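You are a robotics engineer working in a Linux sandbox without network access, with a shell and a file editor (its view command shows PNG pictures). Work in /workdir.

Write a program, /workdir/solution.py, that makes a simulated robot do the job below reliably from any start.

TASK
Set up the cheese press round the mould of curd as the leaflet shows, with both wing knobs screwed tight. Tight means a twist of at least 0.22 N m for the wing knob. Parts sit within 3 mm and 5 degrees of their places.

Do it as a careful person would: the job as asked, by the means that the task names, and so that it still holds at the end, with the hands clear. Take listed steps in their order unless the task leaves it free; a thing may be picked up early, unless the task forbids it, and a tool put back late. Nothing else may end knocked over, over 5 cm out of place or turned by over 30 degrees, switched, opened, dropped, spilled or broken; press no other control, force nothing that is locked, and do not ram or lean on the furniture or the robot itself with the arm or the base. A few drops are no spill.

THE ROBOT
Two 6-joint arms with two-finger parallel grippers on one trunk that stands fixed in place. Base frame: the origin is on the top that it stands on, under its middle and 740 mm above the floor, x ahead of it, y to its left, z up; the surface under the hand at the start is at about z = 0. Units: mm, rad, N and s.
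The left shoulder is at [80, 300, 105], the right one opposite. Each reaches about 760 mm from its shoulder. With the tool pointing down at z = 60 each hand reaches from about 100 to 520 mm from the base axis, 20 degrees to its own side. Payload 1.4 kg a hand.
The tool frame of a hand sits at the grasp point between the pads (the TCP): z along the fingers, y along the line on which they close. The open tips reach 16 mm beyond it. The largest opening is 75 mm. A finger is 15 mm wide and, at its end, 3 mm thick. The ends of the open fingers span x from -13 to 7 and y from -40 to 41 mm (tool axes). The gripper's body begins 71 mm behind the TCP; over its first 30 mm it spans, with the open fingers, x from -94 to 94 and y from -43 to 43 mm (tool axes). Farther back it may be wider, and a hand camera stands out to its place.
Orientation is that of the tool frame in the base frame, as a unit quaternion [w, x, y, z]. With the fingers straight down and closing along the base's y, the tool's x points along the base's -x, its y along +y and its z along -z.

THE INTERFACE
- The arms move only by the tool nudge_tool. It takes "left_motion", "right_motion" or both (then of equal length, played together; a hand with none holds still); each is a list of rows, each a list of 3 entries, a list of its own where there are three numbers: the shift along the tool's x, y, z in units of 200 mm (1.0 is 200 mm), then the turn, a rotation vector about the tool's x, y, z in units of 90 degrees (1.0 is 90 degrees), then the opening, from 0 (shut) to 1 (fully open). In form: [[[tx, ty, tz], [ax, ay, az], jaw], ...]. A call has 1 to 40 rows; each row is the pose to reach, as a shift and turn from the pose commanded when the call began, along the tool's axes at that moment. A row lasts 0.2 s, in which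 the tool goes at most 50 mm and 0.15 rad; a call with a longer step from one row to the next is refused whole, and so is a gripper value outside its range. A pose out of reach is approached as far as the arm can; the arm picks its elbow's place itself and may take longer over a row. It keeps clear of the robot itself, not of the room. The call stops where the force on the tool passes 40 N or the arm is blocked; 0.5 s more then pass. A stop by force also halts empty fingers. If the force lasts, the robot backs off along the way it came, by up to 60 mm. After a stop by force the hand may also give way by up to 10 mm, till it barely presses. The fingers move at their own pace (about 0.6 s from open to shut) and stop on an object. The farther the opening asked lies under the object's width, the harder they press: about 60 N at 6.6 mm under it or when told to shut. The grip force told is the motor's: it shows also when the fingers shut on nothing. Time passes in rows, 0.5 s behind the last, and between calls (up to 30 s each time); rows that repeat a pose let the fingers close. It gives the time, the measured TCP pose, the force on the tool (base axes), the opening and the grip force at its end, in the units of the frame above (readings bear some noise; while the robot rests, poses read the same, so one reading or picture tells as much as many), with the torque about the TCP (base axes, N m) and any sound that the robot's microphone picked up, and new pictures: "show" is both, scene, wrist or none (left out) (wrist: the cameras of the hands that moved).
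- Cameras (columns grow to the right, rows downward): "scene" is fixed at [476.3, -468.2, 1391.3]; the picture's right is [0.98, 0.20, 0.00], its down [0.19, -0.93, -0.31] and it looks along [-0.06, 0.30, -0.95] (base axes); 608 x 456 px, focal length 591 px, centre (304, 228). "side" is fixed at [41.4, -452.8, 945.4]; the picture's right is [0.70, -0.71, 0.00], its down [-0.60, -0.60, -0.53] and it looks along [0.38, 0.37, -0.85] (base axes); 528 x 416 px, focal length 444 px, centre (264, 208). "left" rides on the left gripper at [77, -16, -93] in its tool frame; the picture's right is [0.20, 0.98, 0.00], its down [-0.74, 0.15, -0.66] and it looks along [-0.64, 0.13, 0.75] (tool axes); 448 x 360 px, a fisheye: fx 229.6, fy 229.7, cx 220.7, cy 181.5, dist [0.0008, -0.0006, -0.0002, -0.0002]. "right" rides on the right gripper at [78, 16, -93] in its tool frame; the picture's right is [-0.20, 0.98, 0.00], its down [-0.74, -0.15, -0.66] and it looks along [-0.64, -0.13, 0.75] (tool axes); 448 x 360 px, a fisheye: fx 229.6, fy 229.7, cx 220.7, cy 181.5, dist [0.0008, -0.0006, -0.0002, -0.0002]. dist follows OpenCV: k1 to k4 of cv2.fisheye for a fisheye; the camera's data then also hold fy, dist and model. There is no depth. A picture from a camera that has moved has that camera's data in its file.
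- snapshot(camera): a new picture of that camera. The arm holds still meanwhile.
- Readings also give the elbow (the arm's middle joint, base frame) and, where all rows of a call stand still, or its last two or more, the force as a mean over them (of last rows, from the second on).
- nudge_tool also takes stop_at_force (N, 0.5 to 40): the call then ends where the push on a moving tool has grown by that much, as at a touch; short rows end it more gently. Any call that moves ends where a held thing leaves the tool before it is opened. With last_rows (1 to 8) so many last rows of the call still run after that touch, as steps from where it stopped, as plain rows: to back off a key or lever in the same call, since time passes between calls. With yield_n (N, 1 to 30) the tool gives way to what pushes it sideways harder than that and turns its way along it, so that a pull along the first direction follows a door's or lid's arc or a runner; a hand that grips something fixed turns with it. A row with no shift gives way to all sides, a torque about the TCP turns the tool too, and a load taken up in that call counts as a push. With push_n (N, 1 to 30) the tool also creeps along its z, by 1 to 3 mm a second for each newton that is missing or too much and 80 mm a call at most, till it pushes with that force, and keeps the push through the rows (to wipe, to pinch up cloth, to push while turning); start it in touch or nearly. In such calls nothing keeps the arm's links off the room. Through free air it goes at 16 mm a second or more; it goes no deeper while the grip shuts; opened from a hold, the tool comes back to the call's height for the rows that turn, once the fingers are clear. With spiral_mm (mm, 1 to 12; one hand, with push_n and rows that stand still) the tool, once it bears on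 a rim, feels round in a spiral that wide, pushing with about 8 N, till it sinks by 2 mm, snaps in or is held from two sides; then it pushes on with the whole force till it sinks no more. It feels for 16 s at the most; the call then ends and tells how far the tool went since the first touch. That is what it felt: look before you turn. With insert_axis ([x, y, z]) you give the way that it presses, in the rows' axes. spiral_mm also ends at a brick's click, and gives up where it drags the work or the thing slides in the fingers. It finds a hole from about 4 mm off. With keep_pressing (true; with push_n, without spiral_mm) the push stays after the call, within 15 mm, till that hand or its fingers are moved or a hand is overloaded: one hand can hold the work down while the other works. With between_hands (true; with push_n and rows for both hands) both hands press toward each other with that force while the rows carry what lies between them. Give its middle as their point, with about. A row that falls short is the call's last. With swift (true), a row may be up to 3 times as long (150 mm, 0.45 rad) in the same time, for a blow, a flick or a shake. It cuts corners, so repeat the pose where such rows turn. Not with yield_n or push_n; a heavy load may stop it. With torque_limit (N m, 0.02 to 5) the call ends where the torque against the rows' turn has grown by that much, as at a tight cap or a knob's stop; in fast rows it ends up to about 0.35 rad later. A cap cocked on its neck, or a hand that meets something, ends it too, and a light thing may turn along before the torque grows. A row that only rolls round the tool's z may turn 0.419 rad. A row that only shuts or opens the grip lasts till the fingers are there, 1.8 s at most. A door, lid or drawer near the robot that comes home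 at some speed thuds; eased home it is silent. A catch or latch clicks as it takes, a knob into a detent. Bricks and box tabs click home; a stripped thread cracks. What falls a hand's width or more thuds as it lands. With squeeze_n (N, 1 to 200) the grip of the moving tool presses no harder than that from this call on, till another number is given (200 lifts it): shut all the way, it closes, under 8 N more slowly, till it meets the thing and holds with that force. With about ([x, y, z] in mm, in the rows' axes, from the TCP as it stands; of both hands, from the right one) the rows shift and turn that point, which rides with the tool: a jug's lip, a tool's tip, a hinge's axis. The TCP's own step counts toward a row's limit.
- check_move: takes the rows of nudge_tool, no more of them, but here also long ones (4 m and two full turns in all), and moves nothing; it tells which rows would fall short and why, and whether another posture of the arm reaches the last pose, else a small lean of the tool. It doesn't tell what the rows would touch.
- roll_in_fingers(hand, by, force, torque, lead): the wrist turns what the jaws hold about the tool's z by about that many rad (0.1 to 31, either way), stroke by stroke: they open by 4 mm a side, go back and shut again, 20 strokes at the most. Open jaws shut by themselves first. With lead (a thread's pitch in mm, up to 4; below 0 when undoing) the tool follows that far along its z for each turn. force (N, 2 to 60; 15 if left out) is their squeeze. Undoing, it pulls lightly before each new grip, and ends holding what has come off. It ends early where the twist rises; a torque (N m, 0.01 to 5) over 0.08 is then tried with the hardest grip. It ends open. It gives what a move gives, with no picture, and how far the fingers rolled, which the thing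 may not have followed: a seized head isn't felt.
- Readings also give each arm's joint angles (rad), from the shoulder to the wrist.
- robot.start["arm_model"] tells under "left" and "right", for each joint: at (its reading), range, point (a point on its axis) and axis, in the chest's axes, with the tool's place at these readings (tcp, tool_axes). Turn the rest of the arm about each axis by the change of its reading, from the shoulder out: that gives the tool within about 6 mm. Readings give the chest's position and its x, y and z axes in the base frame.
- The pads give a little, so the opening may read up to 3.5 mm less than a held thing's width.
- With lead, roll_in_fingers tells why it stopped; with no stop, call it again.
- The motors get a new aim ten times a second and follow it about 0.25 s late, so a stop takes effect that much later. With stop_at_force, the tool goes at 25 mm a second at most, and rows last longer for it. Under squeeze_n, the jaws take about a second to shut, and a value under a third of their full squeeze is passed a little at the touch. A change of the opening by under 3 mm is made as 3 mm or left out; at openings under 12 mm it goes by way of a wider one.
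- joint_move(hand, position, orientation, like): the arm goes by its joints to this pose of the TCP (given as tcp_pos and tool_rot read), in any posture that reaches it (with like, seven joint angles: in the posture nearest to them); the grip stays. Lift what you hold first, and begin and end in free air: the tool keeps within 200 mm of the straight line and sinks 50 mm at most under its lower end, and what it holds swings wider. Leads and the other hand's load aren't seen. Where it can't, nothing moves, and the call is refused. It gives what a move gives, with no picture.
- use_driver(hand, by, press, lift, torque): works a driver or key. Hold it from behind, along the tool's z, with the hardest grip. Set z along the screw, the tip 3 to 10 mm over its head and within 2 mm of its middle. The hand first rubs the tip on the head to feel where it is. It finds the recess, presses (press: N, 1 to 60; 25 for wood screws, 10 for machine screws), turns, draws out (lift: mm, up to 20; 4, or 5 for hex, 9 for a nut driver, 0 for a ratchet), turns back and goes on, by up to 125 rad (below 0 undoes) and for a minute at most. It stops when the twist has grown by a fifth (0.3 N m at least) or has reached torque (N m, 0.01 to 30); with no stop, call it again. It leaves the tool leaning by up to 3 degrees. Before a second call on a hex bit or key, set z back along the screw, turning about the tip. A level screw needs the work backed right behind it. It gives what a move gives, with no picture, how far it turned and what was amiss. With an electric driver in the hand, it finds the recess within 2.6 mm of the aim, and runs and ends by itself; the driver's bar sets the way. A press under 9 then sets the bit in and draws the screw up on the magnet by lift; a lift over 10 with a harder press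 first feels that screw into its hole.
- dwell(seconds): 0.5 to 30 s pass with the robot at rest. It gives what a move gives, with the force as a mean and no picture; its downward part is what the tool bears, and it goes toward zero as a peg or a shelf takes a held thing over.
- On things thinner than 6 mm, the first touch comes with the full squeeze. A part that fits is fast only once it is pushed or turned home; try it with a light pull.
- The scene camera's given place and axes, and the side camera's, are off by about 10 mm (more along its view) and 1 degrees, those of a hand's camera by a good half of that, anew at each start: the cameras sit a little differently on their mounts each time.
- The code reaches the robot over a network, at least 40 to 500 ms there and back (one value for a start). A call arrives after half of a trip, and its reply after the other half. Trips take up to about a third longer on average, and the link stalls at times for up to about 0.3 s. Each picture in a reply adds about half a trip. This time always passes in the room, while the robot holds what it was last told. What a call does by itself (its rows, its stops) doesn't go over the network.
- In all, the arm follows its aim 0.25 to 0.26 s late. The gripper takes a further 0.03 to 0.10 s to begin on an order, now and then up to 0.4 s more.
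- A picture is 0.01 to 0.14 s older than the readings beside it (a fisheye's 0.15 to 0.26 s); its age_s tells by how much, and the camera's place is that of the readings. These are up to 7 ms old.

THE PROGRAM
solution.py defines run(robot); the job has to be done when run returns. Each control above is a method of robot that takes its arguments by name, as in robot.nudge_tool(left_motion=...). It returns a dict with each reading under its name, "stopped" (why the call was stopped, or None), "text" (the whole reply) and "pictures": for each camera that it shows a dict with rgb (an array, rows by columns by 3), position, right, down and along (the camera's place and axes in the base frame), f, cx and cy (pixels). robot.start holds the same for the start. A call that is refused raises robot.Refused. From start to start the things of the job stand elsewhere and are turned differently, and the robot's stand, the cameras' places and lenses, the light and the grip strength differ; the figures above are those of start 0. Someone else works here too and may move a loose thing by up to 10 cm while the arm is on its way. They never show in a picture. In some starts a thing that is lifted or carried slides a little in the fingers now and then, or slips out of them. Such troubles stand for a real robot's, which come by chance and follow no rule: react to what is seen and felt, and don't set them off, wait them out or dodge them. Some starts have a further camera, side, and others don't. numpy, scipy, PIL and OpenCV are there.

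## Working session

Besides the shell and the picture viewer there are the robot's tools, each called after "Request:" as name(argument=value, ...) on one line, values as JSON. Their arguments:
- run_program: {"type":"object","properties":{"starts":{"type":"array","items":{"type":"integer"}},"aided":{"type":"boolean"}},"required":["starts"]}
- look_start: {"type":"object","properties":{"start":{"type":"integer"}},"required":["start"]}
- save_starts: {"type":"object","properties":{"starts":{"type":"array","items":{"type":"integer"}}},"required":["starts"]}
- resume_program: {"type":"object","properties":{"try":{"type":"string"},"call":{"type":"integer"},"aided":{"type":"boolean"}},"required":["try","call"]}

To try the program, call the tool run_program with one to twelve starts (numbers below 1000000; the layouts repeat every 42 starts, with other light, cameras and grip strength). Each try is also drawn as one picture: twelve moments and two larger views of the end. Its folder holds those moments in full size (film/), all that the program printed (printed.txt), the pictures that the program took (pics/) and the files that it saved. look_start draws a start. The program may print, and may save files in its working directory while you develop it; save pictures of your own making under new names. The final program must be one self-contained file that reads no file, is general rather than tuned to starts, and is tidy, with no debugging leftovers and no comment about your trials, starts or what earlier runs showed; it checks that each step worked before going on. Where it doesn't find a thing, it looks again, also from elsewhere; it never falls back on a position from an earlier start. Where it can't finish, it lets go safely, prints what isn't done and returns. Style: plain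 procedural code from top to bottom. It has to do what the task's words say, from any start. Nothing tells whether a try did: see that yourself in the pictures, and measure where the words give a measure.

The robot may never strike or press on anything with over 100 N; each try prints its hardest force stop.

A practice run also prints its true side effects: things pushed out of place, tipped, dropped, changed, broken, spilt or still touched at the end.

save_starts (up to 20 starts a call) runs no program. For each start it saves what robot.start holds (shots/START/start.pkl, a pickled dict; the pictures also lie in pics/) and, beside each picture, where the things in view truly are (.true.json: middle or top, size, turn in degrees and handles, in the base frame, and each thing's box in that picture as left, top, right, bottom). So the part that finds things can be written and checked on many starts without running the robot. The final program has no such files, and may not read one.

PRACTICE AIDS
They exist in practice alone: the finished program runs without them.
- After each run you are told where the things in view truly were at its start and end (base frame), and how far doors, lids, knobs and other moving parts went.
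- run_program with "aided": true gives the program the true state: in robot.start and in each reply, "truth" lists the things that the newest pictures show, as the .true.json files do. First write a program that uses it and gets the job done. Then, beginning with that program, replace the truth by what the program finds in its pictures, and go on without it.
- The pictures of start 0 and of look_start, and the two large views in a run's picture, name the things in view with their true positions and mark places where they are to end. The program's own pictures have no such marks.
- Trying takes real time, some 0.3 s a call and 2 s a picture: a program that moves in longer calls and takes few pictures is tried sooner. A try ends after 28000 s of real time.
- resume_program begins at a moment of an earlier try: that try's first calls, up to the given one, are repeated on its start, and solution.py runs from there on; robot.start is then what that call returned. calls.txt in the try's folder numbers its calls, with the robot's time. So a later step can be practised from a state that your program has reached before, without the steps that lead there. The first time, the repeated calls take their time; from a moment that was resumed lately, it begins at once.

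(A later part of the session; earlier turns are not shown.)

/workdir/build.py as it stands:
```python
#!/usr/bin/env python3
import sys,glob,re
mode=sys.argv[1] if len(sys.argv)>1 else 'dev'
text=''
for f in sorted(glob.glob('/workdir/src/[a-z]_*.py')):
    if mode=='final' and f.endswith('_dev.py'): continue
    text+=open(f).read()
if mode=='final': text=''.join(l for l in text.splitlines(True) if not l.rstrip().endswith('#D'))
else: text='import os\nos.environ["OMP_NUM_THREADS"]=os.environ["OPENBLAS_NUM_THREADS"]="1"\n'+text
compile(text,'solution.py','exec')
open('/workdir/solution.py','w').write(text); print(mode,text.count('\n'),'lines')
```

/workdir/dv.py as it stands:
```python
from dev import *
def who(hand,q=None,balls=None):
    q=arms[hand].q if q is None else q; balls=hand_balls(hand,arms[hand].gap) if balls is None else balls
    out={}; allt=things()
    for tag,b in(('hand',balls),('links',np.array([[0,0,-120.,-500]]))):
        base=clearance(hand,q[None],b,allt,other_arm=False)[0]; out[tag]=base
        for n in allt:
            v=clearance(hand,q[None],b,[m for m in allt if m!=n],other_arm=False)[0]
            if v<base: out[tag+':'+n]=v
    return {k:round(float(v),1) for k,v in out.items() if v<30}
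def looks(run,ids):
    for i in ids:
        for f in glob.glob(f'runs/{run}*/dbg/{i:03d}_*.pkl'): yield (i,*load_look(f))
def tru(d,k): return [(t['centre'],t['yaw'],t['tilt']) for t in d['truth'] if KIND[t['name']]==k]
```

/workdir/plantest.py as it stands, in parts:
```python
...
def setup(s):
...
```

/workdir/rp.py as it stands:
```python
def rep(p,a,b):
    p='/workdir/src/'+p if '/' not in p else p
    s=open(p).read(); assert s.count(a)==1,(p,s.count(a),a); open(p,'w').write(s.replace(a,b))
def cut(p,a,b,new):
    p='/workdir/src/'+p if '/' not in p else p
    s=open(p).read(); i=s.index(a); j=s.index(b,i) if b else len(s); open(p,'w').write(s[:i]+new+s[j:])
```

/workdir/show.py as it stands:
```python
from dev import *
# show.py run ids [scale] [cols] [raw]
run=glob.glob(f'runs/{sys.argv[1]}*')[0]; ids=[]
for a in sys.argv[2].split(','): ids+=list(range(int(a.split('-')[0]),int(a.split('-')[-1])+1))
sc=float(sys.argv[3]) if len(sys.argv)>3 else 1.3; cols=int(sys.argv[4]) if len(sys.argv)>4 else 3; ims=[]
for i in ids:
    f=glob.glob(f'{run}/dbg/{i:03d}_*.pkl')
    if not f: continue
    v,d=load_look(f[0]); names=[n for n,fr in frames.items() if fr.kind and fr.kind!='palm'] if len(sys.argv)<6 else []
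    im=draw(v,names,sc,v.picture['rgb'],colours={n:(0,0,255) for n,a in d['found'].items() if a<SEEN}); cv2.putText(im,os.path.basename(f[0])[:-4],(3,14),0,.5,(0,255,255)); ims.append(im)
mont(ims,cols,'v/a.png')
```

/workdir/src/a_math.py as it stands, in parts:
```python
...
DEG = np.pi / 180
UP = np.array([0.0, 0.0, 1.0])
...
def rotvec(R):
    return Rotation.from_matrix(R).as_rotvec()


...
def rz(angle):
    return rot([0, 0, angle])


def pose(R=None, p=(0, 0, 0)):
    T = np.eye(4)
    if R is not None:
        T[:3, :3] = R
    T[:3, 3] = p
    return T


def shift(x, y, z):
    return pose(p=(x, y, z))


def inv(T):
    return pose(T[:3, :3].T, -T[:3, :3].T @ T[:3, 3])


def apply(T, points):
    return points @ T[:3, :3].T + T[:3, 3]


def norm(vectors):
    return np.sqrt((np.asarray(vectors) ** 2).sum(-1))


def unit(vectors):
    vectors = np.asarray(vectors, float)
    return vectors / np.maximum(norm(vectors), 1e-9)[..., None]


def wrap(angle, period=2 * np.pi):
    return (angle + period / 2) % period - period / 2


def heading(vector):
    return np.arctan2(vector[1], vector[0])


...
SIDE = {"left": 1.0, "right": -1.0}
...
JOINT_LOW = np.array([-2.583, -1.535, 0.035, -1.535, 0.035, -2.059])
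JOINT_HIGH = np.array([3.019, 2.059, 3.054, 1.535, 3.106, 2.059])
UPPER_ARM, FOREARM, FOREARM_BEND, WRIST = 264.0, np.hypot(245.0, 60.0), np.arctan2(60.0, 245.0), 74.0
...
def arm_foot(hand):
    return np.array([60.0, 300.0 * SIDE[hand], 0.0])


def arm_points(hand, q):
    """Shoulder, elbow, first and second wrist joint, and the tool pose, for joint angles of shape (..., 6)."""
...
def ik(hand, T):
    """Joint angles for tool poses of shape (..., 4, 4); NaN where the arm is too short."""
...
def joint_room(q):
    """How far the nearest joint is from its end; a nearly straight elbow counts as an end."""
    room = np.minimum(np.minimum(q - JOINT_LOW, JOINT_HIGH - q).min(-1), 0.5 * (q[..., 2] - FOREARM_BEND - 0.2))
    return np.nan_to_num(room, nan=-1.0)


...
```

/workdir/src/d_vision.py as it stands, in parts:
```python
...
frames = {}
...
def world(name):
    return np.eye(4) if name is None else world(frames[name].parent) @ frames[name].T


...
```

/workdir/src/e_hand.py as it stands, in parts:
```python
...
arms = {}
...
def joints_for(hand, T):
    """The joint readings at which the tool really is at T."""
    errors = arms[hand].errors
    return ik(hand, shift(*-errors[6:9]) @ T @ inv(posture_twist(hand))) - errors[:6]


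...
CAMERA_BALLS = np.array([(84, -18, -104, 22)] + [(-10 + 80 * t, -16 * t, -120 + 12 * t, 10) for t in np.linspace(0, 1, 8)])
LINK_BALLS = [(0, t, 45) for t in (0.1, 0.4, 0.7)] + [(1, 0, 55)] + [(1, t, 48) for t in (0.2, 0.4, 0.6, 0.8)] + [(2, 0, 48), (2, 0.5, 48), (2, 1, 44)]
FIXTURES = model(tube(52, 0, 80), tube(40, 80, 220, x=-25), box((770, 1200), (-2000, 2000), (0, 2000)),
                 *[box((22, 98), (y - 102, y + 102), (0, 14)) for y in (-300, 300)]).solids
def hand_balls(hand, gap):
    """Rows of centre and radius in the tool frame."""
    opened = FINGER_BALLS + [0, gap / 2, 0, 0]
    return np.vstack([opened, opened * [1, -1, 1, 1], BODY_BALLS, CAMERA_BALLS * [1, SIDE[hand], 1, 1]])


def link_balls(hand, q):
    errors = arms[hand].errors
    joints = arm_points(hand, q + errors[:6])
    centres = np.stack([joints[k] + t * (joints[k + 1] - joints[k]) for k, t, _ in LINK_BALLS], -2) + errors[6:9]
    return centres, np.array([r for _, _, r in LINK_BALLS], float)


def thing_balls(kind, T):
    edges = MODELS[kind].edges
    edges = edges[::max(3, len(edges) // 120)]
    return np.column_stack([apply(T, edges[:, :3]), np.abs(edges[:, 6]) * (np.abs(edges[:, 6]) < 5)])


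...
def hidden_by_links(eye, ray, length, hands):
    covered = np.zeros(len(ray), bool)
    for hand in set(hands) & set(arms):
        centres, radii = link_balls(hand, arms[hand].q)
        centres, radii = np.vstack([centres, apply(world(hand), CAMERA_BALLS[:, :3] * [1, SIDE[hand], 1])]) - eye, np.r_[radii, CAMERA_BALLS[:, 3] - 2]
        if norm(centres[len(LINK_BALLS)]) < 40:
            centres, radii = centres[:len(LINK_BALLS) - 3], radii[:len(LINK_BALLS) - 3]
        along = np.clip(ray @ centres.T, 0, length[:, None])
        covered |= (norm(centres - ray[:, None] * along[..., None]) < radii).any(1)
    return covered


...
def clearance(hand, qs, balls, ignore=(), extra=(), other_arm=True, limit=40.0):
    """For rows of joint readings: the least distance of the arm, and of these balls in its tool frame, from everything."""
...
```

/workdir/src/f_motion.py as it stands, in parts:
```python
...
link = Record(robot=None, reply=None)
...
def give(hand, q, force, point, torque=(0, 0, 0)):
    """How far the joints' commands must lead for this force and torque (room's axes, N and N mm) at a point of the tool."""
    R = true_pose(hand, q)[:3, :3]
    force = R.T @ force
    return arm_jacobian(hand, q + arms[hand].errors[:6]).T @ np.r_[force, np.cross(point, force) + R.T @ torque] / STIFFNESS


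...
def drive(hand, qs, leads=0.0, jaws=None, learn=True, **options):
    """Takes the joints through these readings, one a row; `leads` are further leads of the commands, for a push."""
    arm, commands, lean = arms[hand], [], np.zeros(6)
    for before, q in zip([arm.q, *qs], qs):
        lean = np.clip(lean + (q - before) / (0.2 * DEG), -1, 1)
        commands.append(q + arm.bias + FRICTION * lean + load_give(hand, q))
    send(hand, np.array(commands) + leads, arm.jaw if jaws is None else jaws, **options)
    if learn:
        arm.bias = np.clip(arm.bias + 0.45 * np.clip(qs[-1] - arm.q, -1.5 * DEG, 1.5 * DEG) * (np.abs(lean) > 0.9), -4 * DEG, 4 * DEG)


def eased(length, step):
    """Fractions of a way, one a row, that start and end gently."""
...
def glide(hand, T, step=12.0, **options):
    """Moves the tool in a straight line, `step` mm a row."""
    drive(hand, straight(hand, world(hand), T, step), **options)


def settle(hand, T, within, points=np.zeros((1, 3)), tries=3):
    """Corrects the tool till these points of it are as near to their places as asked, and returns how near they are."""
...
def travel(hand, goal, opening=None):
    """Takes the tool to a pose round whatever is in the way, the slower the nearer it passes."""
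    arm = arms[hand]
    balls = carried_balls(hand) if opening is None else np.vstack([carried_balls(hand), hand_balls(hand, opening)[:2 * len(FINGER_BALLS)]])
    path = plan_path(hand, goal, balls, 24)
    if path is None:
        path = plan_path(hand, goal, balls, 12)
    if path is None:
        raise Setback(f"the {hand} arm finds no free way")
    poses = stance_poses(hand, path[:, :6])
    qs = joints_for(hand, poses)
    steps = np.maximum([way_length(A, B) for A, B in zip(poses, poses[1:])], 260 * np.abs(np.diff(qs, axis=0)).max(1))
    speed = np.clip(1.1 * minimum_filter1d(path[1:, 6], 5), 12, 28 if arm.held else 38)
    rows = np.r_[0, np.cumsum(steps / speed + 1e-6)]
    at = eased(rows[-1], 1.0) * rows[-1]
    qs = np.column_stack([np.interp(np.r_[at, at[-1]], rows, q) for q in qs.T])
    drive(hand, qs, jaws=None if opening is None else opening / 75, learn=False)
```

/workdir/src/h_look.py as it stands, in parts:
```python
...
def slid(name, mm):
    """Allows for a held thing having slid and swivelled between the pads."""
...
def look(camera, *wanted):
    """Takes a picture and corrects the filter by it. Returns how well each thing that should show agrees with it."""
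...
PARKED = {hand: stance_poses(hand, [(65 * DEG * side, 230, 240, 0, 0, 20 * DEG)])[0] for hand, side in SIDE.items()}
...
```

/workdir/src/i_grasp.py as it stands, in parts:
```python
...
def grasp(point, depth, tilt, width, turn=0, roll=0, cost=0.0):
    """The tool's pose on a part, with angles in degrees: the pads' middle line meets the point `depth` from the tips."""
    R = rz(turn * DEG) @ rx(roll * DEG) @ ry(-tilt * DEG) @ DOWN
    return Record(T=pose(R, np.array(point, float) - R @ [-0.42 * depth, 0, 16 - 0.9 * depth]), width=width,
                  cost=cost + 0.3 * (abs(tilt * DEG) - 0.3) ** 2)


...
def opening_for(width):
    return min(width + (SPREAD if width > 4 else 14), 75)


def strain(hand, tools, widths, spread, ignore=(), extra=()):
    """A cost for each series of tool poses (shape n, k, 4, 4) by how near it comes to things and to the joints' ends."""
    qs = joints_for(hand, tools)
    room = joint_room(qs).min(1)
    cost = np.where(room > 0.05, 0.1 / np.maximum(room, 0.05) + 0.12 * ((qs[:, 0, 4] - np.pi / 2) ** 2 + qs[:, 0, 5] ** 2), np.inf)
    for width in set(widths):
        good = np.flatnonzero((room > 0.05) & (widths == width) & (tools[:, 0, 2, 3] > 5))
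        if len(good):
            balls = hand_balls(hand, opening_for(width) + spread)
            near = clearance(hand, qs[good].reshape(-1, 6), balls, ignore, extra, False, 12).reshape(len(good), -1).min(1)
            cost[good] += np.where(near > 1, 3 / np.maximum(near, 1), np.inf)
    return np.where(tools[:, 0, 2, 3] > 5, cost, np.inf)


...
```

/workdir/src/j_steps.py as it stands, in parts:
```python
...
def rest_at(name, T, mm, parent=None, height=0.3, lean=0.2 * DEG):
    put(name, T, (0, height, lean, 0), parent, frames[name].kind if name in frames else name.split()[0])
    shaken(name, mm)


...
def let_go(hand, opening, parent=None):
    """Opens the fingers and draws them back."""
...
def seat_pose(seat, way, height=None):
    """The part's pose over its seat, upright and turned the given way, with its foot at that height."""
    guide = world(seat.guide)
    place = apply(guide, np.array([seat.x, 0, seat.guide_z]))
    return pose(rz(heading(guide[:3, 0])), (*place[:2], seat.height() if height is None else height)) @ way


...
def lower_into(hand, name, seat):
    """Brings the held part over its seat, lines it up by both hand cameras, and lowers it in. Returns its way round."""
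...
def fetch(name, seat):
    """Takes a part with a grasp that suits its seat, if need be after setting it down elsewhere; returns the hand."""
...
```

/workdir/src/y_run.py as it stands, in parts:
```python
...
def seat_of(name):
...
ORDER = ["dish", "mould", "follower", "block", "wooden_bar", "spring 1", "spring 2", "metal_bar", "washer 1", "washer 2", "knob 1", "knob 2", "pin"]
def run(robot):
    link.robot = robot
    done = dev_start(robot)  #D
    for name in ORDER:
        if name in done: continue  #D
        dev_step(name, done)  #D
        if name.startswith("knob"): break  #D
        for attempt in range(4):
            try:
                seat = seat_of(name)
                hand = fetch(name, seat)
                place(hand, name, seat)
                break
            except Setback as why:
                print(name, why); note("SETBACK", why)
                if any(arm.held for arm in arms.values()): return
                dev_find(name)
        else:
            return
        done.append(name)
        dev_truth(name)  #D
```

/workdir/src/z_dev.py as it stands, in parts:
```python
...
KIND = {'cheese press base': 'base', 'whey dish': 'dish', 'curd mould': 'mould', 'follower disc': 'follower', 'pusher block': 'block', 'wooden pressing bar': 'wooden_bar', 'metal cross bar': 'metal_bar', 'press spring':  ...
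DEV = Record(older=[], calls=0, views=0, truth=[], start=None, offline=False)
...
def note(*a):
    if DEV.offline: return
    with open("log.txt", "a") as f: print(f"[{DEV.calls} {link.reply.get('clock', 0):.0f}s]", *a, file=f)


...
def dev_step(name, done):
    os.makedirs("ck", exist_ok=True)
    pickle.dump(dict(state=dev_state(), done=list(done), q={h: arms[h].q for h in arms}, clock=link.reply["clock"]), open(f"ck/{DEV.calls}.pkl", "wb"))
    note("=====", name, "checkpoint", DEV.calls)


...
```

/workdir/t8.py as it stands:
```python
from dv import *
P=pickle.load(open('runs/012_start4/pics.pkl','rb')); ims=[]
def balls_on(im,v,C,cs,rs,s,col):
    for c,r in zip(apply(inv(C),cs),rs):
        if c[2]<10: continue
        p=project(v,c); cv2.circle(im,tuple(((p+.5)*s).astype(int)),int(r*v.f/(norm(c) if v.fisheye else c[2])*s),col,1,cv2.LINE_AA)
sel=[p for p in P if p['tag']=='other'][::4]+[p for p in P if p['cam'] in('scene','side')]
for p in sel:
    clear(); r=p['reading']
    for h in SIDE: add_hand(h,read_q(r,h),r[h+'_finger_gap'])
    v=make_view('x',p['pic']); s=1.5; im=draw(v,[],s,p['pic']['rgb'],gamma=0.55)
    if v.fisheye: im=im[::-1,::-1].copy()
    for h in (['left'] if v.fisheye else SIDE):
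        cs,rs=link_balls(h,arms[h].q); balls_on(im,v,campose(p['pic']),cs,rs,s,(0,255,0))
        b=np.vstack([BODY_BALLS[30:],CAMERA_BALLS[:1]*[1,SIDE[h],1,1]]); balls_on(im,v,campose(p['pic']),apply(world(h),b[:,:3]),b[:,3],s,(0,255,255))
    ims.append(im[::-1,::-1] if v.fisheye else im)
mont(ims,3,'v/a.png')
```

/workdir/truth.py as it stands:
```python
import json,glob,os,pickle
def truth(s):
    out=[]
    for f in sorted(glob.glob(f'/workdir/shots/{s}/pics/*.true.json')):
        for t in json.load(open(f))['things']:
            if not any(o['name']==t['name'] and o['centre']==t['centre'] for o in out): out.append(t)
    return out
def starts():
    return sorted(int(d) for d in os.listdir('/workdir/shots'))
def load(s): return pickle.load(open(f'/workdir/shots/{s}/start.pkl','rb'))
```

```bash
cd /workdir && python3 - <<'E'
from rp import *
cut('e_hand.py','LINK_BALLS = ','FIXTURES','''LINK_BALLS = np.array([  # the link, the share of the way along it, the offset to its outer side, the radius
    (0, 0.1, 0, 45), (0, 0.4, 0, 42), (0, 0.7, 0, 42), (1, 0, 0, 50), (1, 0.08, 48, 46), (1, 0.26, 43, 43), (1, 0.43, 33, 42), (1, 0.6, 23, 42),
    (1, 0.78, 13, 44), (2, 0, 0, 48), (2, 0.4, 40, 42), (2, 1, 64, 40), (2, 0.5, 0, 44), (2, 1, 0, 42)])
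''')
cut('e_hand.py','def link_balls','def thing_balls','''def link_balls(hand, q):
    """Centres and radii of the balls that cover an arm's links."""
    errors, k = arms[hand].errors, LINK_BALLS[:, 0].astype(int)
    joints = np.stack(arm_points(hand, q + errors[:6])[:4], -2)
    along = np.diff(joints, axis=-2)
    outer = unit(np.cross(along, np.cross(along[..., :1, :], along[..., 1:2, :])))
    return (joints[..., k, :] + LINK_BALLS[:, 1:2] * along[..., k, :] + LINK_BALLS[:, 2:3] * outer[..., k, :] + errors[6:9]), LINK_BALLS[:, 3]


''')
rep('e_hand.py','centres[:len(LINK_BALLS) - 3], radii[:len(LINK_BALLS) - 3]','centres[:-14], radii[:-14]')
E
sed -i 's/^mont(ims,3,.v\/a.png.)/mont([cv2.resize(i,(640,500)) for i in ims[1:]],2,"v\/a.png")/' t8.py; OMP_NUM_THREADS=1 python3 t8.py
```

```text
(no output)
```

View /workdir/v/a.png

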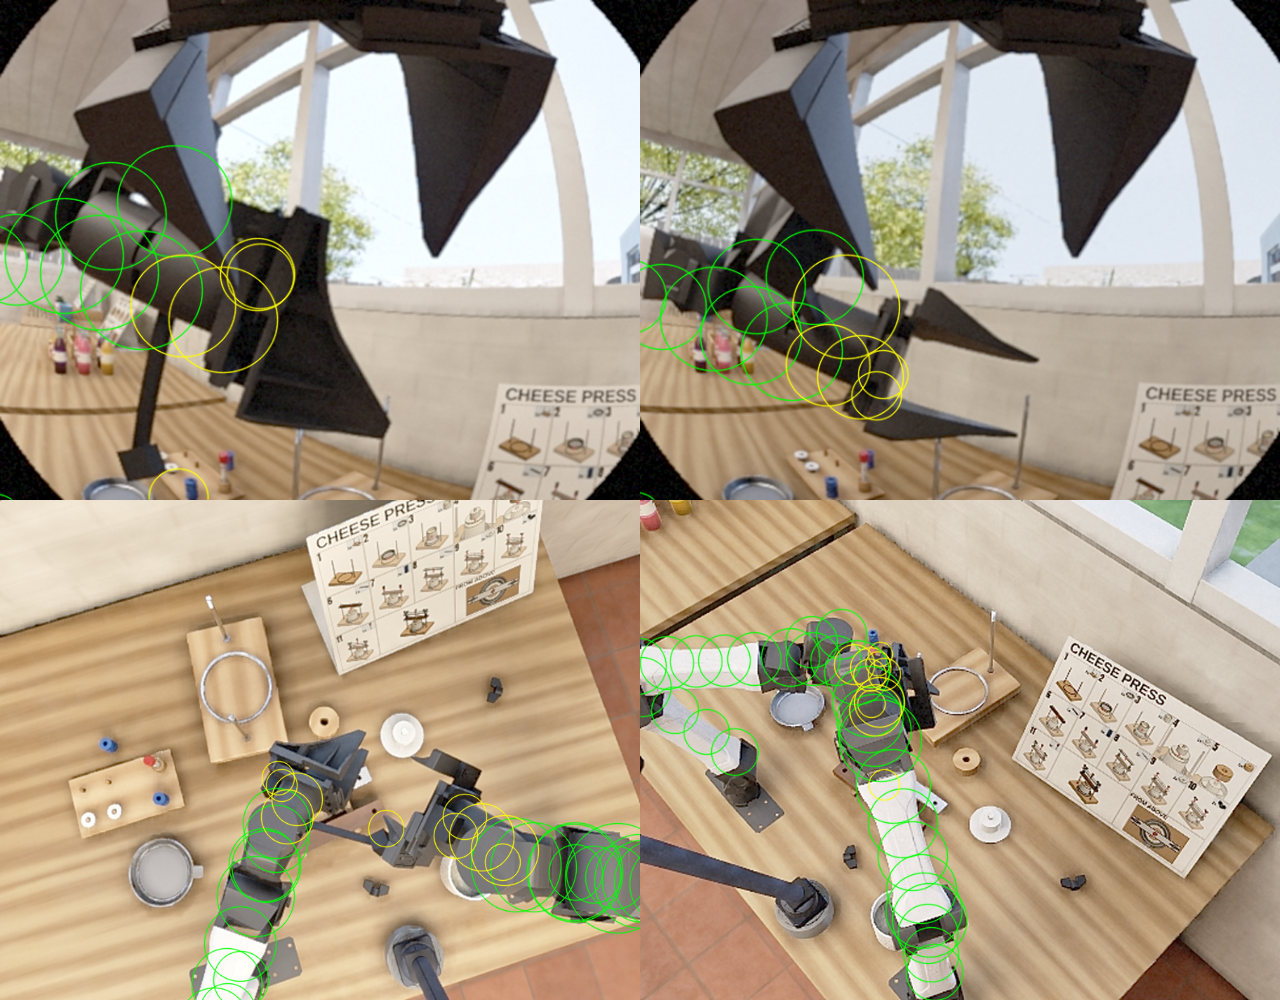

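```bash
cd /workdir && grep -h "lifted" runs/01[4-8]*/log.txt | sed 's/.*lifted//' | head -40; cat > t9.py <<'E'
from plantest import *
print(ik('left',PARKED['left']))
sw=np.arange(-120,121,5); ti=np.arange(5,96,5)
for s in [0,1,2,4,5,10,19,28,34,37,38,39]:
    setup(s); out=[]
    for name in ORDER[:10]:
        rest_at(name,seat_pose(seat_of(name),np.eye(4)),1)
    for k in (1,2):
        P=seat_pose(seat_of(f'knob {k}'),np.eye(4))[:3,3]
        for h in SIDE:
            b=heading(P-arm_foot(h)); r=norm((P-arm_foot(h))[:2])
            T=np.array([[shift(*P)@pose(rz(b+a*DEG))@grasp((0,0,17),6,t,48).T for t in ti] for a in sw])
            q=joints_for(h,T); ok=joint_room(q)>0.05
            if ok.any(): ok[ok]=clearance(h,q[ok],hand_balls(h,62),other_arm=False)>5
            if ok.any():
                a=sw[ok.any(1)]; best=ok.sum(0).argmax(); 
                out.append(f"{k}{h[0]} r{r:.0f} sw {a.min()}..{a.max()} t0 {ti[ok[24]].min() if ok[24].any() else -1}-{ti[ok[24]].max() if ok[24].any() else -1} best t{ti[best]}:{sw[ok[:,best]].min()}..{sw[ok[:,best]].max()}")
    print(s,' | '.join(out))
E
OMP_NUM_THREADS=1 python3 t9.py
```

```text
 dish 2.2 bias [ 0.27 -0.1   0.3  -0.6   0.09  0.54]
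 dish 2.6 bias [ 0.03  0.05  0.   -0.09 -0.21  0.05]
 mould 3.6 bias [-0.14 -0.01 -0.34 -0.07 -0.18  0.12]
 follower 39.8 bias [-0.08 -0.13 -0.36  0.12 -0.2   0.02]
 block 55.0 bias [-0.04  0.64 -0.75  0.39 -0.08  0.02]
 dish 2.9 bias [ 0.15  0.1  -0.24 -0.16 -0.    0.4 ]
 mould 3.6 bias [-0.16 -0.19 -0.26  0.14 -0.08  0.02]
 follower 39.8 bias [-0.08 -0.15 -0.16  0.03 -0.03  0.09]
 block 54.7 bias [-0.06  0.33 -0.68  0.37  0.06  0.1 ]
 wooden_bar 31.2 bias [ 1.93 -4.    1.97  2.09  1.06  0.08]
 spring 1 20.2 bias [-2.29 -0.44  0.09 -0.18 -2.56 -1.23]
 spring 2 19.9 bias [-1.16 -1.86  1.11 -0.54 -1.27 -0.51]
 metal_bar 27.6 bias [-0.72  0.46 -0.28 -3.32  1.53 -0.85]
 washer 1 24.0 bias [-0.63 -0.2  -0.47 -0.39 -0.12  0.5 ]
 washer 2 23.8 bias [-0.81 -0.33 -0.29 -0.56 -0.36  0.26]
 dish 2.6 bias [ 0.05  0.16  0.07 -0.73  0.05 -0.16]
 mould 4.0 bias [ 0.13 -0.32 -0.4   0.08  0.01  0.02]
 follower 39.9 bias [ 0.09 -0.32 -0.13 -0.03  0.15  0.24]
 block 54.8 bias [ 0.01 -0.64  0.4  -0.54 -0.13  0.02]
 wooden_bar 31.4 bias [-0.03 -0.47  0.01 -0.13 -0.04 -0.13]
 spring 1 20.5 bias [-0.14 -0.22 -0.22  0.09 -0.16 -0.16]
 spring 2 21.1 bias [-0.17 -0.25 -0.15 -0.07 -0.14 -0.04]
 spring 2 20.5 bias [-0.13 -0.39 -0.26 -0.02 -0.12  0.03]
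 metal_bar 27.7 bias [-0.06 -0.34 -0.08 -0.05  0.08 -0.18]
 washer 1 23.8 bias [-0.06 -0.31 -0.2  -0.17  0.03 -0.21]
 washer 2 23.8 bias [-0.15 -0.22 -0.2  -0.09 -0.19 -0.21]
[-1.13 -0.21  1.53  1.47  1.57  0.  ]
0 1l r634 sw -60..60 t0 -1--1 best t85:-55..55 | 1r r714 sw -10..35 t0 80-90 best t85:-10..25 | 2l r450 sw -65..65 t0 30-95 best t65:-65..65 | 2r r582 sw -70..70 t0 55-95 best t95:-70..70
1 1l r464 sw -55..65 t0 35-95 best t50:-55..55 | 1r r538 sw -65..65 t0 45-95 best t80:-65..65 | 2l r366 sw -60..60 t0 25-95 best t45:-60..60 | 2r r657 sw -55..30 t0 65-95 best t85:-50..30
2 1l r635 sw -60..60 t0 60-90 best t85:-55..55 | 1r r638 sw -60..50 t0 -1--1 best t85:-55..50 | 2l r501 sw -65..65 t0 40-95 best t70:-65..65 | 2r r460 sw -65..65 t0 30-95 best t65:-65..65
4 1l r412 sw -65..65 t0 25-95 best t60:-65..65 | 1r r622 sw -65..65 t0 60-95 best t90:-65..65 | 2l r599 sw -65..65 t0 -1--1 best t85:-60..60 | 2r r748 sw -5..20 t0 90-95 best t95:0..20
5 1l r455 sw -55..65 t0 30-95 best t50:-55..55 | 1r r451 sw -65..65 t0 30-95 best t65:-65..65 | 2l r348 sw -60..60 t0 25-95 best t45:-60..60 | 2r r588 sw -65..25 t0 55-95 best t80:-60..25
10 1l r409 sw -60..65 t0 25-95 best t50:-60..60 | 1r r542 sw -65..65 t0 45-95 best t80:-65..65 | 2l r360 sw -60..60 t0 25-95 best t45:-60..60 | 2r r695 sw -45..15 t0 75-95 best t95:-45..10
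19 1l r388 sw -60..65 t0 25-95 best t45:-60..60 | 1r r580 sw -70..70 t0 50-95 best t95:-70..70 | 2l r363 sw -60..60 t0 25-95 best t45:-60..60 | 2r r739 sw -25..10 t0 85-95 best t95:-25..5
28 1l r527 sw -65..65 t0 45-50 best t80:-65..65 | 1r r720 sw -10..35 t0 80-95 best t90:-5..30 | 2l r345 sw -60..60 t0 25-95 best t45:-60..60 | 2r r593 sw -65..65 t0 55-95 best t90:-65..65
34 1l r667 sw -55..55 t0 -1--1 best t85:-45..45 | 1r r734 sw -5..20 t0 85-90 best t90:0..20 | 2l r482 sw -65..65 t0 35-95 best t70:-65..65 | 2r r599 sw -65..65 t0 55-95 best t90:-65..65
37 1l r525 sw -65..65 t0 45-95 best t80:-65..65 | 1r r451 sw -65..65 t0 30-95 best t65:-65..65 | 2l r628 sw -65..25 t0 60-95 best t80:-50..20 | 2r r639 sw -60..60 t0 -1--1 best t85:-55..55
38 1l r628 sw -65..60 t0 -1--1 best t85:-55..55 | 1r r678 sw -15..20 t0 70-95 best t75:-15..20 | 2l r442 sw -65..65 t0 30-95 best t65:-65..65 | 2r r561 sw -65..65 t0 50-95 best t85:-65..65
39 1l r427 sw -60..65 t0 30-95 best t50:-60..60 | 1r r509 sw -65..65 t0 40-95 best t75:-65..65 | 2l r363 sw -60..60 t0 25-95 best t45:-60..60 | 2r r660 sw -55..20 t0 65-95 best t95:-55..10
```

```bash
cd /workdir && python3 - <<'E'
from rp import *
rep('a_math.py','''    """How far the nearest joint is from its end; a nearly straight elbow counts as an end."""
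    room = np.minimum(np.minimum(q - JOINT_LOW, JOINT_HIGH - q).min(-1), 0.5 * (q[..., 2] - FOREARM_BEND - 0.2))
''','''    """How far the nearest joint is from its end; an elbow that is nearly straight or nearly shut counts as an end."""
    elbow = np.minimum(0.5 * (q[..., 2] - FOREARM_BEND - 0.2), 2.72 - q[..., 2])
    room = np.minimum(np.minimum(q - JOINT_LOW, JOINT_HIGH - q).min(-1), elbow)
''')
rep('f_motion.py','''    if learn:
        arm.bias = np.clip(arm.bias + 0.45 * np.clip(qs[-1] - arm.q, -1.5 * DEG, 1.5 * DEG) * (np.abs(lean) > 0.9), -4 * DEG, 4 * DEG)
''','''    if learn and np.abs(qs[-1] - arm.q).max() < 3 * DEG:
        arm.bias = np.clip(arm.bias + 0.45 * (qs[-1] - arm.q) * (np.abs(lean) > 0.9), -1.5 * DEG, 1.5 * DEG)
''')
rep('f_motion.py','''    drive(hand, qs, jaws=None if opening is None else opening / 75, learn=False)
''','''    arm.bias = arm.bias * np.exp(-norm(qs[-1] - arm.q))
    drive(hand, qs, jaws=None if opening is None else opening / 75, learn=False)
''')
rep('i_grasp.py','''            balls = hand_balls(hand, opening_for(width) + spread)
''','''            balls = hand_balls(hand, opening_for(width) + spread)
            balls[:, 3] += np.clip(-0.05 * balls[:, 2], 0, 4)
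''')
rep('y_run.py','''        if name.startswith("knob"): break  #D
''','''        if name.startswith("knob"): return dev_knob(name)  #D
''')
E
cat > src/x_dev.py <<'E'


def knob_truth(tag):
    for t in DEV.truth:
        if KIND[t["name"]] == "base" or (KIND[t["name"]] == "knob" and t["centre"][2] > 100):
            note("   ", tag, KIND[t["name"]], t["centre"], t["foot_top_z"], t["yaw"], t["tilt"])


def dev_knob(name):
    done = [n for n in ORDER[:ORDER.index(name)]]
    seat = seat_of(name)
    hand = fetch(name, seat)
    arm = arms[hand]
    tool, drop, cameras = lower_into(hand, name, seat)
    look(hand, name); knob_truth("in")
    note(link.reply["text"])
    dev_step(name, done)
E
./build.py dev && echo /workdir/runs/018_start4 > resume.txt && OMP_NUM_THREADS=1 python3 plantest.py 4 28 10
```

```text
dev 1689 lines
4 dih l28/1.6 mod l35/1.1 for l35/1.2 blk l35/1.5 wor l40/2.4d4 sp1 l35/1.2 sp2 l^l66/1.4 mer l46/2.0 wa1 l35/1.6d4 wa2 l50/2.9d12 kn1 l90/2.5 kn2 r105/3.6 pin l60/1.4 1s
28 dih l20/1.5 mod l35/1.0 for l42/1.1 blk l42/1.9 wor r>l40/2.5d4 sp1 l46/1.8 sp2 l42/1.0 mer l46/2.3 wa1 l46/2.1d12 wa2 l35/1.6d4 kn1 r90/2.4 kn2 r>r90/2.4 pin l50/1.1 2s
10 dih l28/1.5 mod l28/1.0 for l35/1.0 blk l35/1.1 wor l^rS/2.2 sp1 l35/1.2 sp2 l42/1.0 mer l^rS/2.7 wa1 l35/1.7d12 wa2 l35/1.7d12 kn1 r80/2.4 kn2 r90/2.5 pin l46/1.0 2s
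```

Request:
resume_program(try="018_start4", call=323, aided=true)

```text
start 4: the program crashed; ended at 600 s after 64 calls; force stops 0; side effects: cp knob is still touched; picture: runs/019_start4/film.png
truly, at the start (base frame, mm): cheese press base middle [549.0, 174.0, 112.0], turned 176.0 degrees; whey dish middle [269.0, 391.0, 11.0], turned -16.0 degrees; curd mould middle [108.0, -139.0, 36.0], turned 45.0 degrees; follower disc middle [377.0, -104.0, 23.0], turned 28.0 degrees; pusher block middle [441.0, 33.0, 13.0], turned 0.0 degrees; wooden pressing bar middle [248.0, 87.0, 24.0], turned -83.0 degrees; gauge pin middle [456.0, 354.0, 53.0], turned -90.0 degrees; press spring middle [395.0, 363.0, 29.0], turned -23.0 degrees; press spring middle [520.0, 436.0, 19.0], turned 107.0 degrees; metal cross bar middle [313.0, 94.0, 19.0], turned -83.0 degrees; nylon washer middle [399.0, 503.0, 23.0], turned -90.0 degrees; nylon washer middle [399.0, 453.0, 23.0], turned -90.0 degrees; wing knob middle [127.0, 30.0, 10.0], turned 57.0 degrees; wing knob middle [403.0, -303.0, 10.0], turned 147.0 degrees; leaflet middle [638.0, -222.0, 133.0], turned -84.0 degrees; peg board middle [427.0, 429.0, 18.0], turned -90.0 degrees
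truly, at the end (base frame, mm): cheese press base middle [549.0, 174.0, 112.0], turned 176.0 degrees; whey dish middle [548.0, 166.0, 41.0], turned -5.0 degrees; curd mould middle [548.0, 175.0, 70.0], turned 99.0 degrees; follower disc middle [548.0, 176.0, 101.0], turned -5.0 degrees; pusher block middle [548.0, 176.0, 128.0], turned 40.0 degrees; wooden pressing bar middle [549.0, 175.0, 150.0], turned -4.0 degrees; gauge pin middle [456.0, 354.0, 53.0], turned -90.0 degrees; press spring middle [453.0, 182.0, 179.0], turned -45.0 degrees; press spring middle [643.0, 167.0, 179.0], turned 85.0 degrees; metal cross bar middle [548.0, 175.0, 203.0], turned -4.0 degrees; nylon washer middle [454.0, 181.0, 210.0], turned -118.0 degrees; nylon washer middle [644.0, 167.0, 210.0], turned -146.0 degrees; wing knob middle [453.0, 182.0, 237.0], turned 57.0 degrees; wing knob middle [403.0, -303.0, 10.0], turned 147.0 degrees; bar rest middle [280.0, 90.0, 7.0], turned -83.0 degrees; peg board middle [428.0, 429.0, 18.0], turned -90.0 degrees
resumed /workdir/runs/018_start4/ck/323.pkl 0.01280093830697601
Traceback (most recent call last):
  File "solution.py", line 1555, in run
    if name.startswith("knob"): return dev_knob(name)  #D
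                                       ~~~~~~~~^^^^^^
  File "solution.py", line 1514, in dev_knob
    tool, drop, cameras = lower_into(hand, name, seat)
                          ~~~~~~~~~~^^^^^^^^^^^^^^^^^^
  File "solution.py", line 1428, in lower_into
    raise Setback(f"the {name} doesn't go in")
<run_path>.Setback: the knob 1 doesn't go in
```

```bash
cd /workdir && cat runs/019_start4/log.txt | head -50; OMP_NUM_THREADS=1 python3 show.py 019 76-81 1.4 3
```

```text
[323 476s] ===== knob 1 checkpoint 323
[323 476s] plan knob 1 left cost 2.33 tilt 80 [ -0.   -12.1   17.21] None
[325 481s] look 75 left 8 {'knob 1': 0.71}
[327 483s] look 76 left 6 {'knob 1': 0.64}
[330 488s] closed knob 1 46.9 [-0.95 -0.14 -0.48]
[331 490s] lifted knob 1 46.9 bias [-0.02 -0.31  0.09 -0.06  0.    0.11]
[332 490s] look 77 left 6 {'mould': 0.39, 'knob 1': 0.58}
[332 490s] place knob 1 cost 0.5 drop 0.0
[334 496s] look 78 left 6 {'washer 1': 0.33, 'knob 1': 0.59}
[336 497s] look 79 left 7 {'washer 1': 0.25, 'knob 1': 0.58}
[339 501s] lined up 1.7 [[-0.3, -1.1, 6.3]]
[343 506s] sunk [[1.7, -1.3, -1.7]] [-4.0, 2.2, 3.4]
[344 511s] sunk [[1.6, -0.2, -1.7]] [4.9, -1.9, 0.5]
[345 516s] sunk [[1.4, -0.6, -1.8]] [4.9, -1.6, 0.1]
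[346 521s] sunk [[1.1, -1.0, -1.6]] [5.2, -1.7, 0.6]
[348 522s] look 80 left 7 {'washer 1': 0.28, 'knob 1': 0.61}
[351 526s] lined up 3.2 [[-1.6, -0.8, 4.2]]
[352 526s] look 81 left 9 {'base': 0.57, 'washer 1': 0.32, 'knob 1': 0.6}
[355 530s] lined up 2.6 [[-0.6, -0.4, 6.0]]
[356 530s] look 82 left 8 {'base': 0.6, 'washer 1': 0.34, 'knob 1': 0.62}
[357 531s] lined up 0.9 [[-0.5, 0.3, 6.0]]
[361 536s] sunk [[1.0, -1.0, -1.5]] [-1.5, 2.1, 2.2]
[362 541s] sunk [[0.7, -0.4, -1.7]] [4.2, -1.8, 0.7]
[363 546s] sunk [[0.7, -0.3, -1.9]] [5.8, -2.5, -0.6]
[364 550s] sunk [[0.6, -0.9, -1.9]] [2.2, -0.3, 2.7]
[366 552s] look 83 left 8 {'base': 0.57, 'washer 1': 0.33, 'knob 1': 0.63}
[369 556s] lined up 1.7 [[-1.1, -1.6, 4.8]]
[373 561s] sunk [[1.1, -2.4, -1.0]] [1.8, -0.4, 0.3]
[374 566s] sunk [[1.0, -0.2, -1.9]] [4.1, -0.8, 0.8]
[375 571s] sunk [[1.0, -1.2, -2.1]] [5.0, -2.2, 1.2]
[376 576s] sunk [[0.8, -1.9, -2.1]] [1.4, -0.3, 1.9]
[378 577s] look 84 left 10 {'base': 0.53, 'metal_bar': 0.39, 'washer 2': 0.18, 'knob 1': 0.66}
[380 580s] lined up 1.4 [[-0.3, 0.1, 5.7]]
[383 584s] sunk [[1.2, -0.9, -1.7]] [-0.7, 0.7, 2.0]
[384 589s] sunk [[1.0, -0.3, -2.0]] [3.3, -1.5, 0.4]
[385 594s] sunk [[0.9, -0.8, -2.1]] [2.9, -0.8, 2.9]
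[386 598s] sunk [[0.7, -1.6, -2.1]] [4.0, -0.6, 1.4]
```

View /workdir/v/a.png

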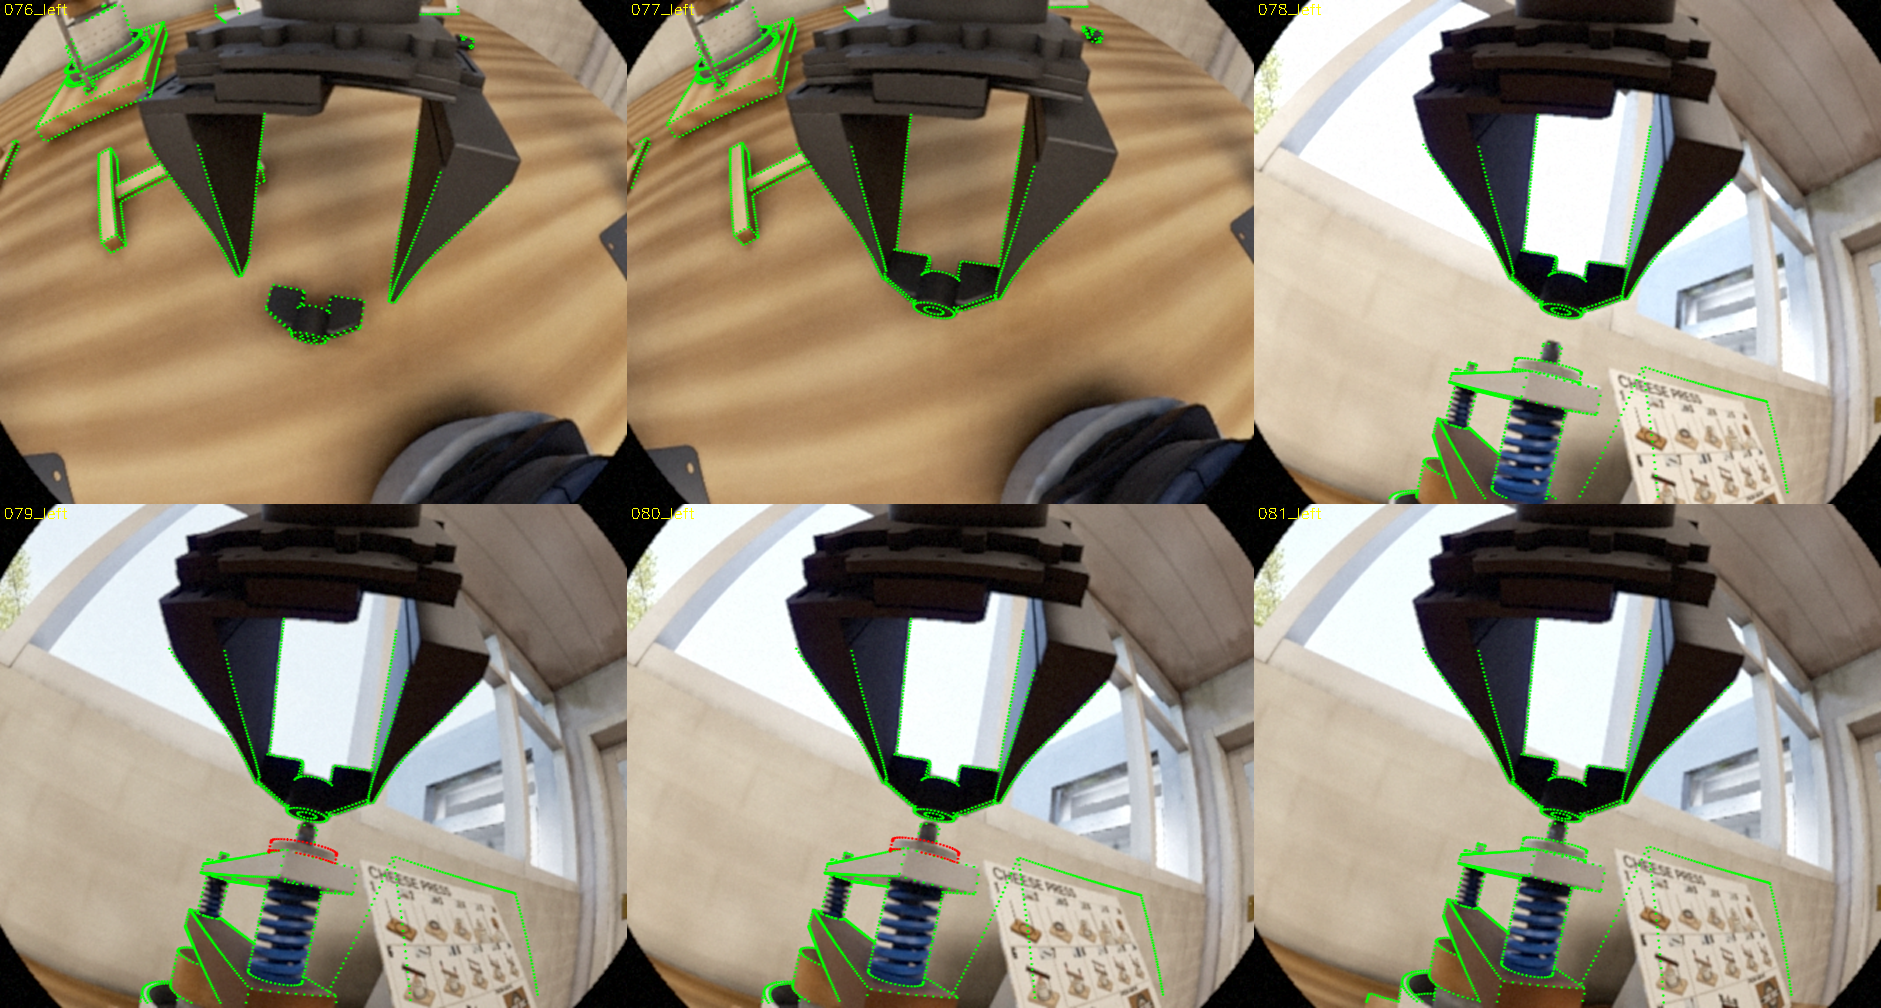

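```bash
cd /workdir && cat > src/x_dev.py <<'E'


def knob_truth(tag):
    for t in DEV.truth:
        if KIND[t["name"]] == "base" or (KIND[t["name"]] == "knob" and t["centre"][2] > 100):
            note("   ", tag, KIND[t["name"]], t["centre"], t["foot_top_z"], t["yaw"], t["tilt"])


def about(P, a):
    return shift(*P) @ pose(rz(a)) @ shift(*-P)


def swing_of(hand, P, T):
    return wrap(heading(np.cross(T[:3, 1], UP)) - heading(P - arm_foot(hand)))


def x_stroke(hand, name, P, T0, angle, push, pieces=3):
    arm = arms[hand]
    for k in range(pieces):
        a = (k + eased(abs(angle) / pieces, 6 * DEG)) * angle / pieces
        qs = joints_for(hand, np.array([about(P, b) @ T0 for b in a]))
        point = apply(inv(T0), P)
        drive(hand, qs, np.array([give(hand, q, -push * UP, point) for q in qs]), learn=False)
        want = about(P, a[-1]) @ T0
        note("stroke", round(a[-1] / DEG), "off", apply(world(hand), point) - P, "turn", rotvec(world(hand)[:3, :3] @ want[:3, :3].T) / DEG, link.reply[hand + "_contact_force"], link.reply[hand + "_torque"], link.reply.get("sound"))
        look(hand, name); knob_truth("s")


def dev_knob(name):
    done = [n for n in ORDER[:ORDER.index(name)]]
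    seat = seat_of(name)
    hand = fetch(name, seat)
    arm = arms[hand]
    slid(name, 1.0); look(hand, name)
    P = seat_pose(seat, np.eye(4), seat.entry())[:3, 3]
    T = shift(*P) @ inv(frames[name].T)
    a0 = 55 * DEG - swing_of(hand, P, T)

    def tool(up):
        P = seat_pose(seat, np.eye(4), seat.entry())[:3, 3]
        return shift(*P + up * UP) @ pose(rz(a0)) @ inv(frames[name].T)
    travel(hand, tool(20)); slid(name, 2.0); look(hand, name)
    glide(hand, tool(9), 8)
    for _ in range(2):
        look(hand, name, "base"); settle(hand, tool(6), 0.6, frames[name].T[None, :3, 3])
    glide(hand, tool(2), 3); settle(hand, tool(2), 0.6, frames[name].T[None, :3, 3], tries=2)
    glide(hand, tool(-7), 2.5, learn=False)
    note("sunk", world(name)[:3, 3] - tool(0)[:3, :3] @ frames[name].T[:3, 3] - tool(0)[:3, 3]); look(hand, name); knob_truth("in")
    P = seat_pose(seat, np.eye(4), seat.entry() - 2)[:3, 3]
    x_stroke(hand, name, P, tool(-2), -110 * DEG, 2.0)
    note(link.reply["text"])
    T0 = world(hand)
    drive(hand, [arm.q] * 3, give(hand, arm.q, 3.5 * UP, frames[name].T[:3, 3]), learn=False)
    note("pulled", world(hand)[:3, 3] - T0[:3, 3]); look(hand, name); knob_truth("pull")
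    glide(hand, T0, 2, learn=False)
    let_go(hand, 64, "base")
    look(hand, name); knob_truth("free")
    dev_step(name, done)
E
./build.py dev
```

```text
dev 1730 lines
```

Request:
resume_program(try="018_start4", call=323, aided=true)

```text
start 4: the program ran to its end; ended at 527 s after 37 calls; force stops 0; side effects: none; picture: runs/020_start4/film.png
truly, at the start (base frame, mm): cheese press base middle [549.0, 174.0, 112.0], turned 176.0 degrees; whey dish middle [269.0, 391.0, 11.0], turned -16.0 degrees; curd mould middle [108.0, -139.0, 36.0], turned 45.0 degrees; follower disc middle [377.0, -104.0, 23.0], turned 28.0 degrees; pusher block middle [441.0, 33.0, 13.0], turned 0.0 degrees; wooden pressing bar middle [248.0, 87.0, 24.0], turned -83.0 degrees; gauge pin middle [456.0, 354.0, 53.0], turned -90.0 degrees; press spring middle [395.0, 363.0, 29.0], turned -23.0 degrees; press spring middle [520.0, 436.0, 19.0], turned 107.0 degrees; metal cross bar middle [313.0, 94.0, 19.0], turned -83.0 degrees; nylon washer middle [399.0, 503.0, 23.0], turned -90.0 degrees; nylon washer middle [399.0, 453.0, 23.0], turned -90.0 degrees; wing knob middle [127.0, 30.0, 10.0], turned 57.0 degrees; wing knob middle [403.0, -303.0, 10.0], turned 147.0 degrees; leaflet middle [638.0, -222.0, 133.0], turned -84.0 degrees; peg board middle [427.0, 429.0, 18.0], turned -90.0 degrees
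truly, at the end (base frame, mm): cheese press base middle [546.0, 171.0, 112.0], turned 173.0 degrees; whey dish middle [545.0, 163.0, 41.0], turned -7.0 degrees; curd mould middle [546.0, 171.0, 70.0], turned 97.0 degrees; follower disc middle [546.0, 172.0, 101.0], turned -7.0 degrees; pusher block middle [546.0, 172.0, 128.0], turned 37.0 degrees; wooden pressing bar middle [546.0, 171.0, 150.0], turned -6.0 degrees; gauge pin middle [456.0, 354.0, 53.0], turned -90.0 degrees; press spring middle [451.0, 182.0, 179.0], turned -47.0 degrees; press spring middle [640.0, 160.0, 179.0], turned 83.0 degrees; metal cross bar middle [546.0, 172.0, 203.0], turned -7.0 degrees; nylon washer middle [451.0, 183.0, 210.0], turned -120.0 degrees; nylon washer middle [641.0, 160.0, 210.0], turned -148.0 degrees; wing knob middle [452.0, 182.0, 232.0], turned 17.0 degrees; wing knob middle [403.0, -303.0, 10.0], turned 147.0 degrees; peg board middle [428.0, 429.0, 18.0], turned -90.0 degrees; bar rest middle [280.0, 90.0, 7.0], turned -83.0 degrees
resumed /workdir/runs/018_start4/ck/323.pkl 0.0044813090201375255
```

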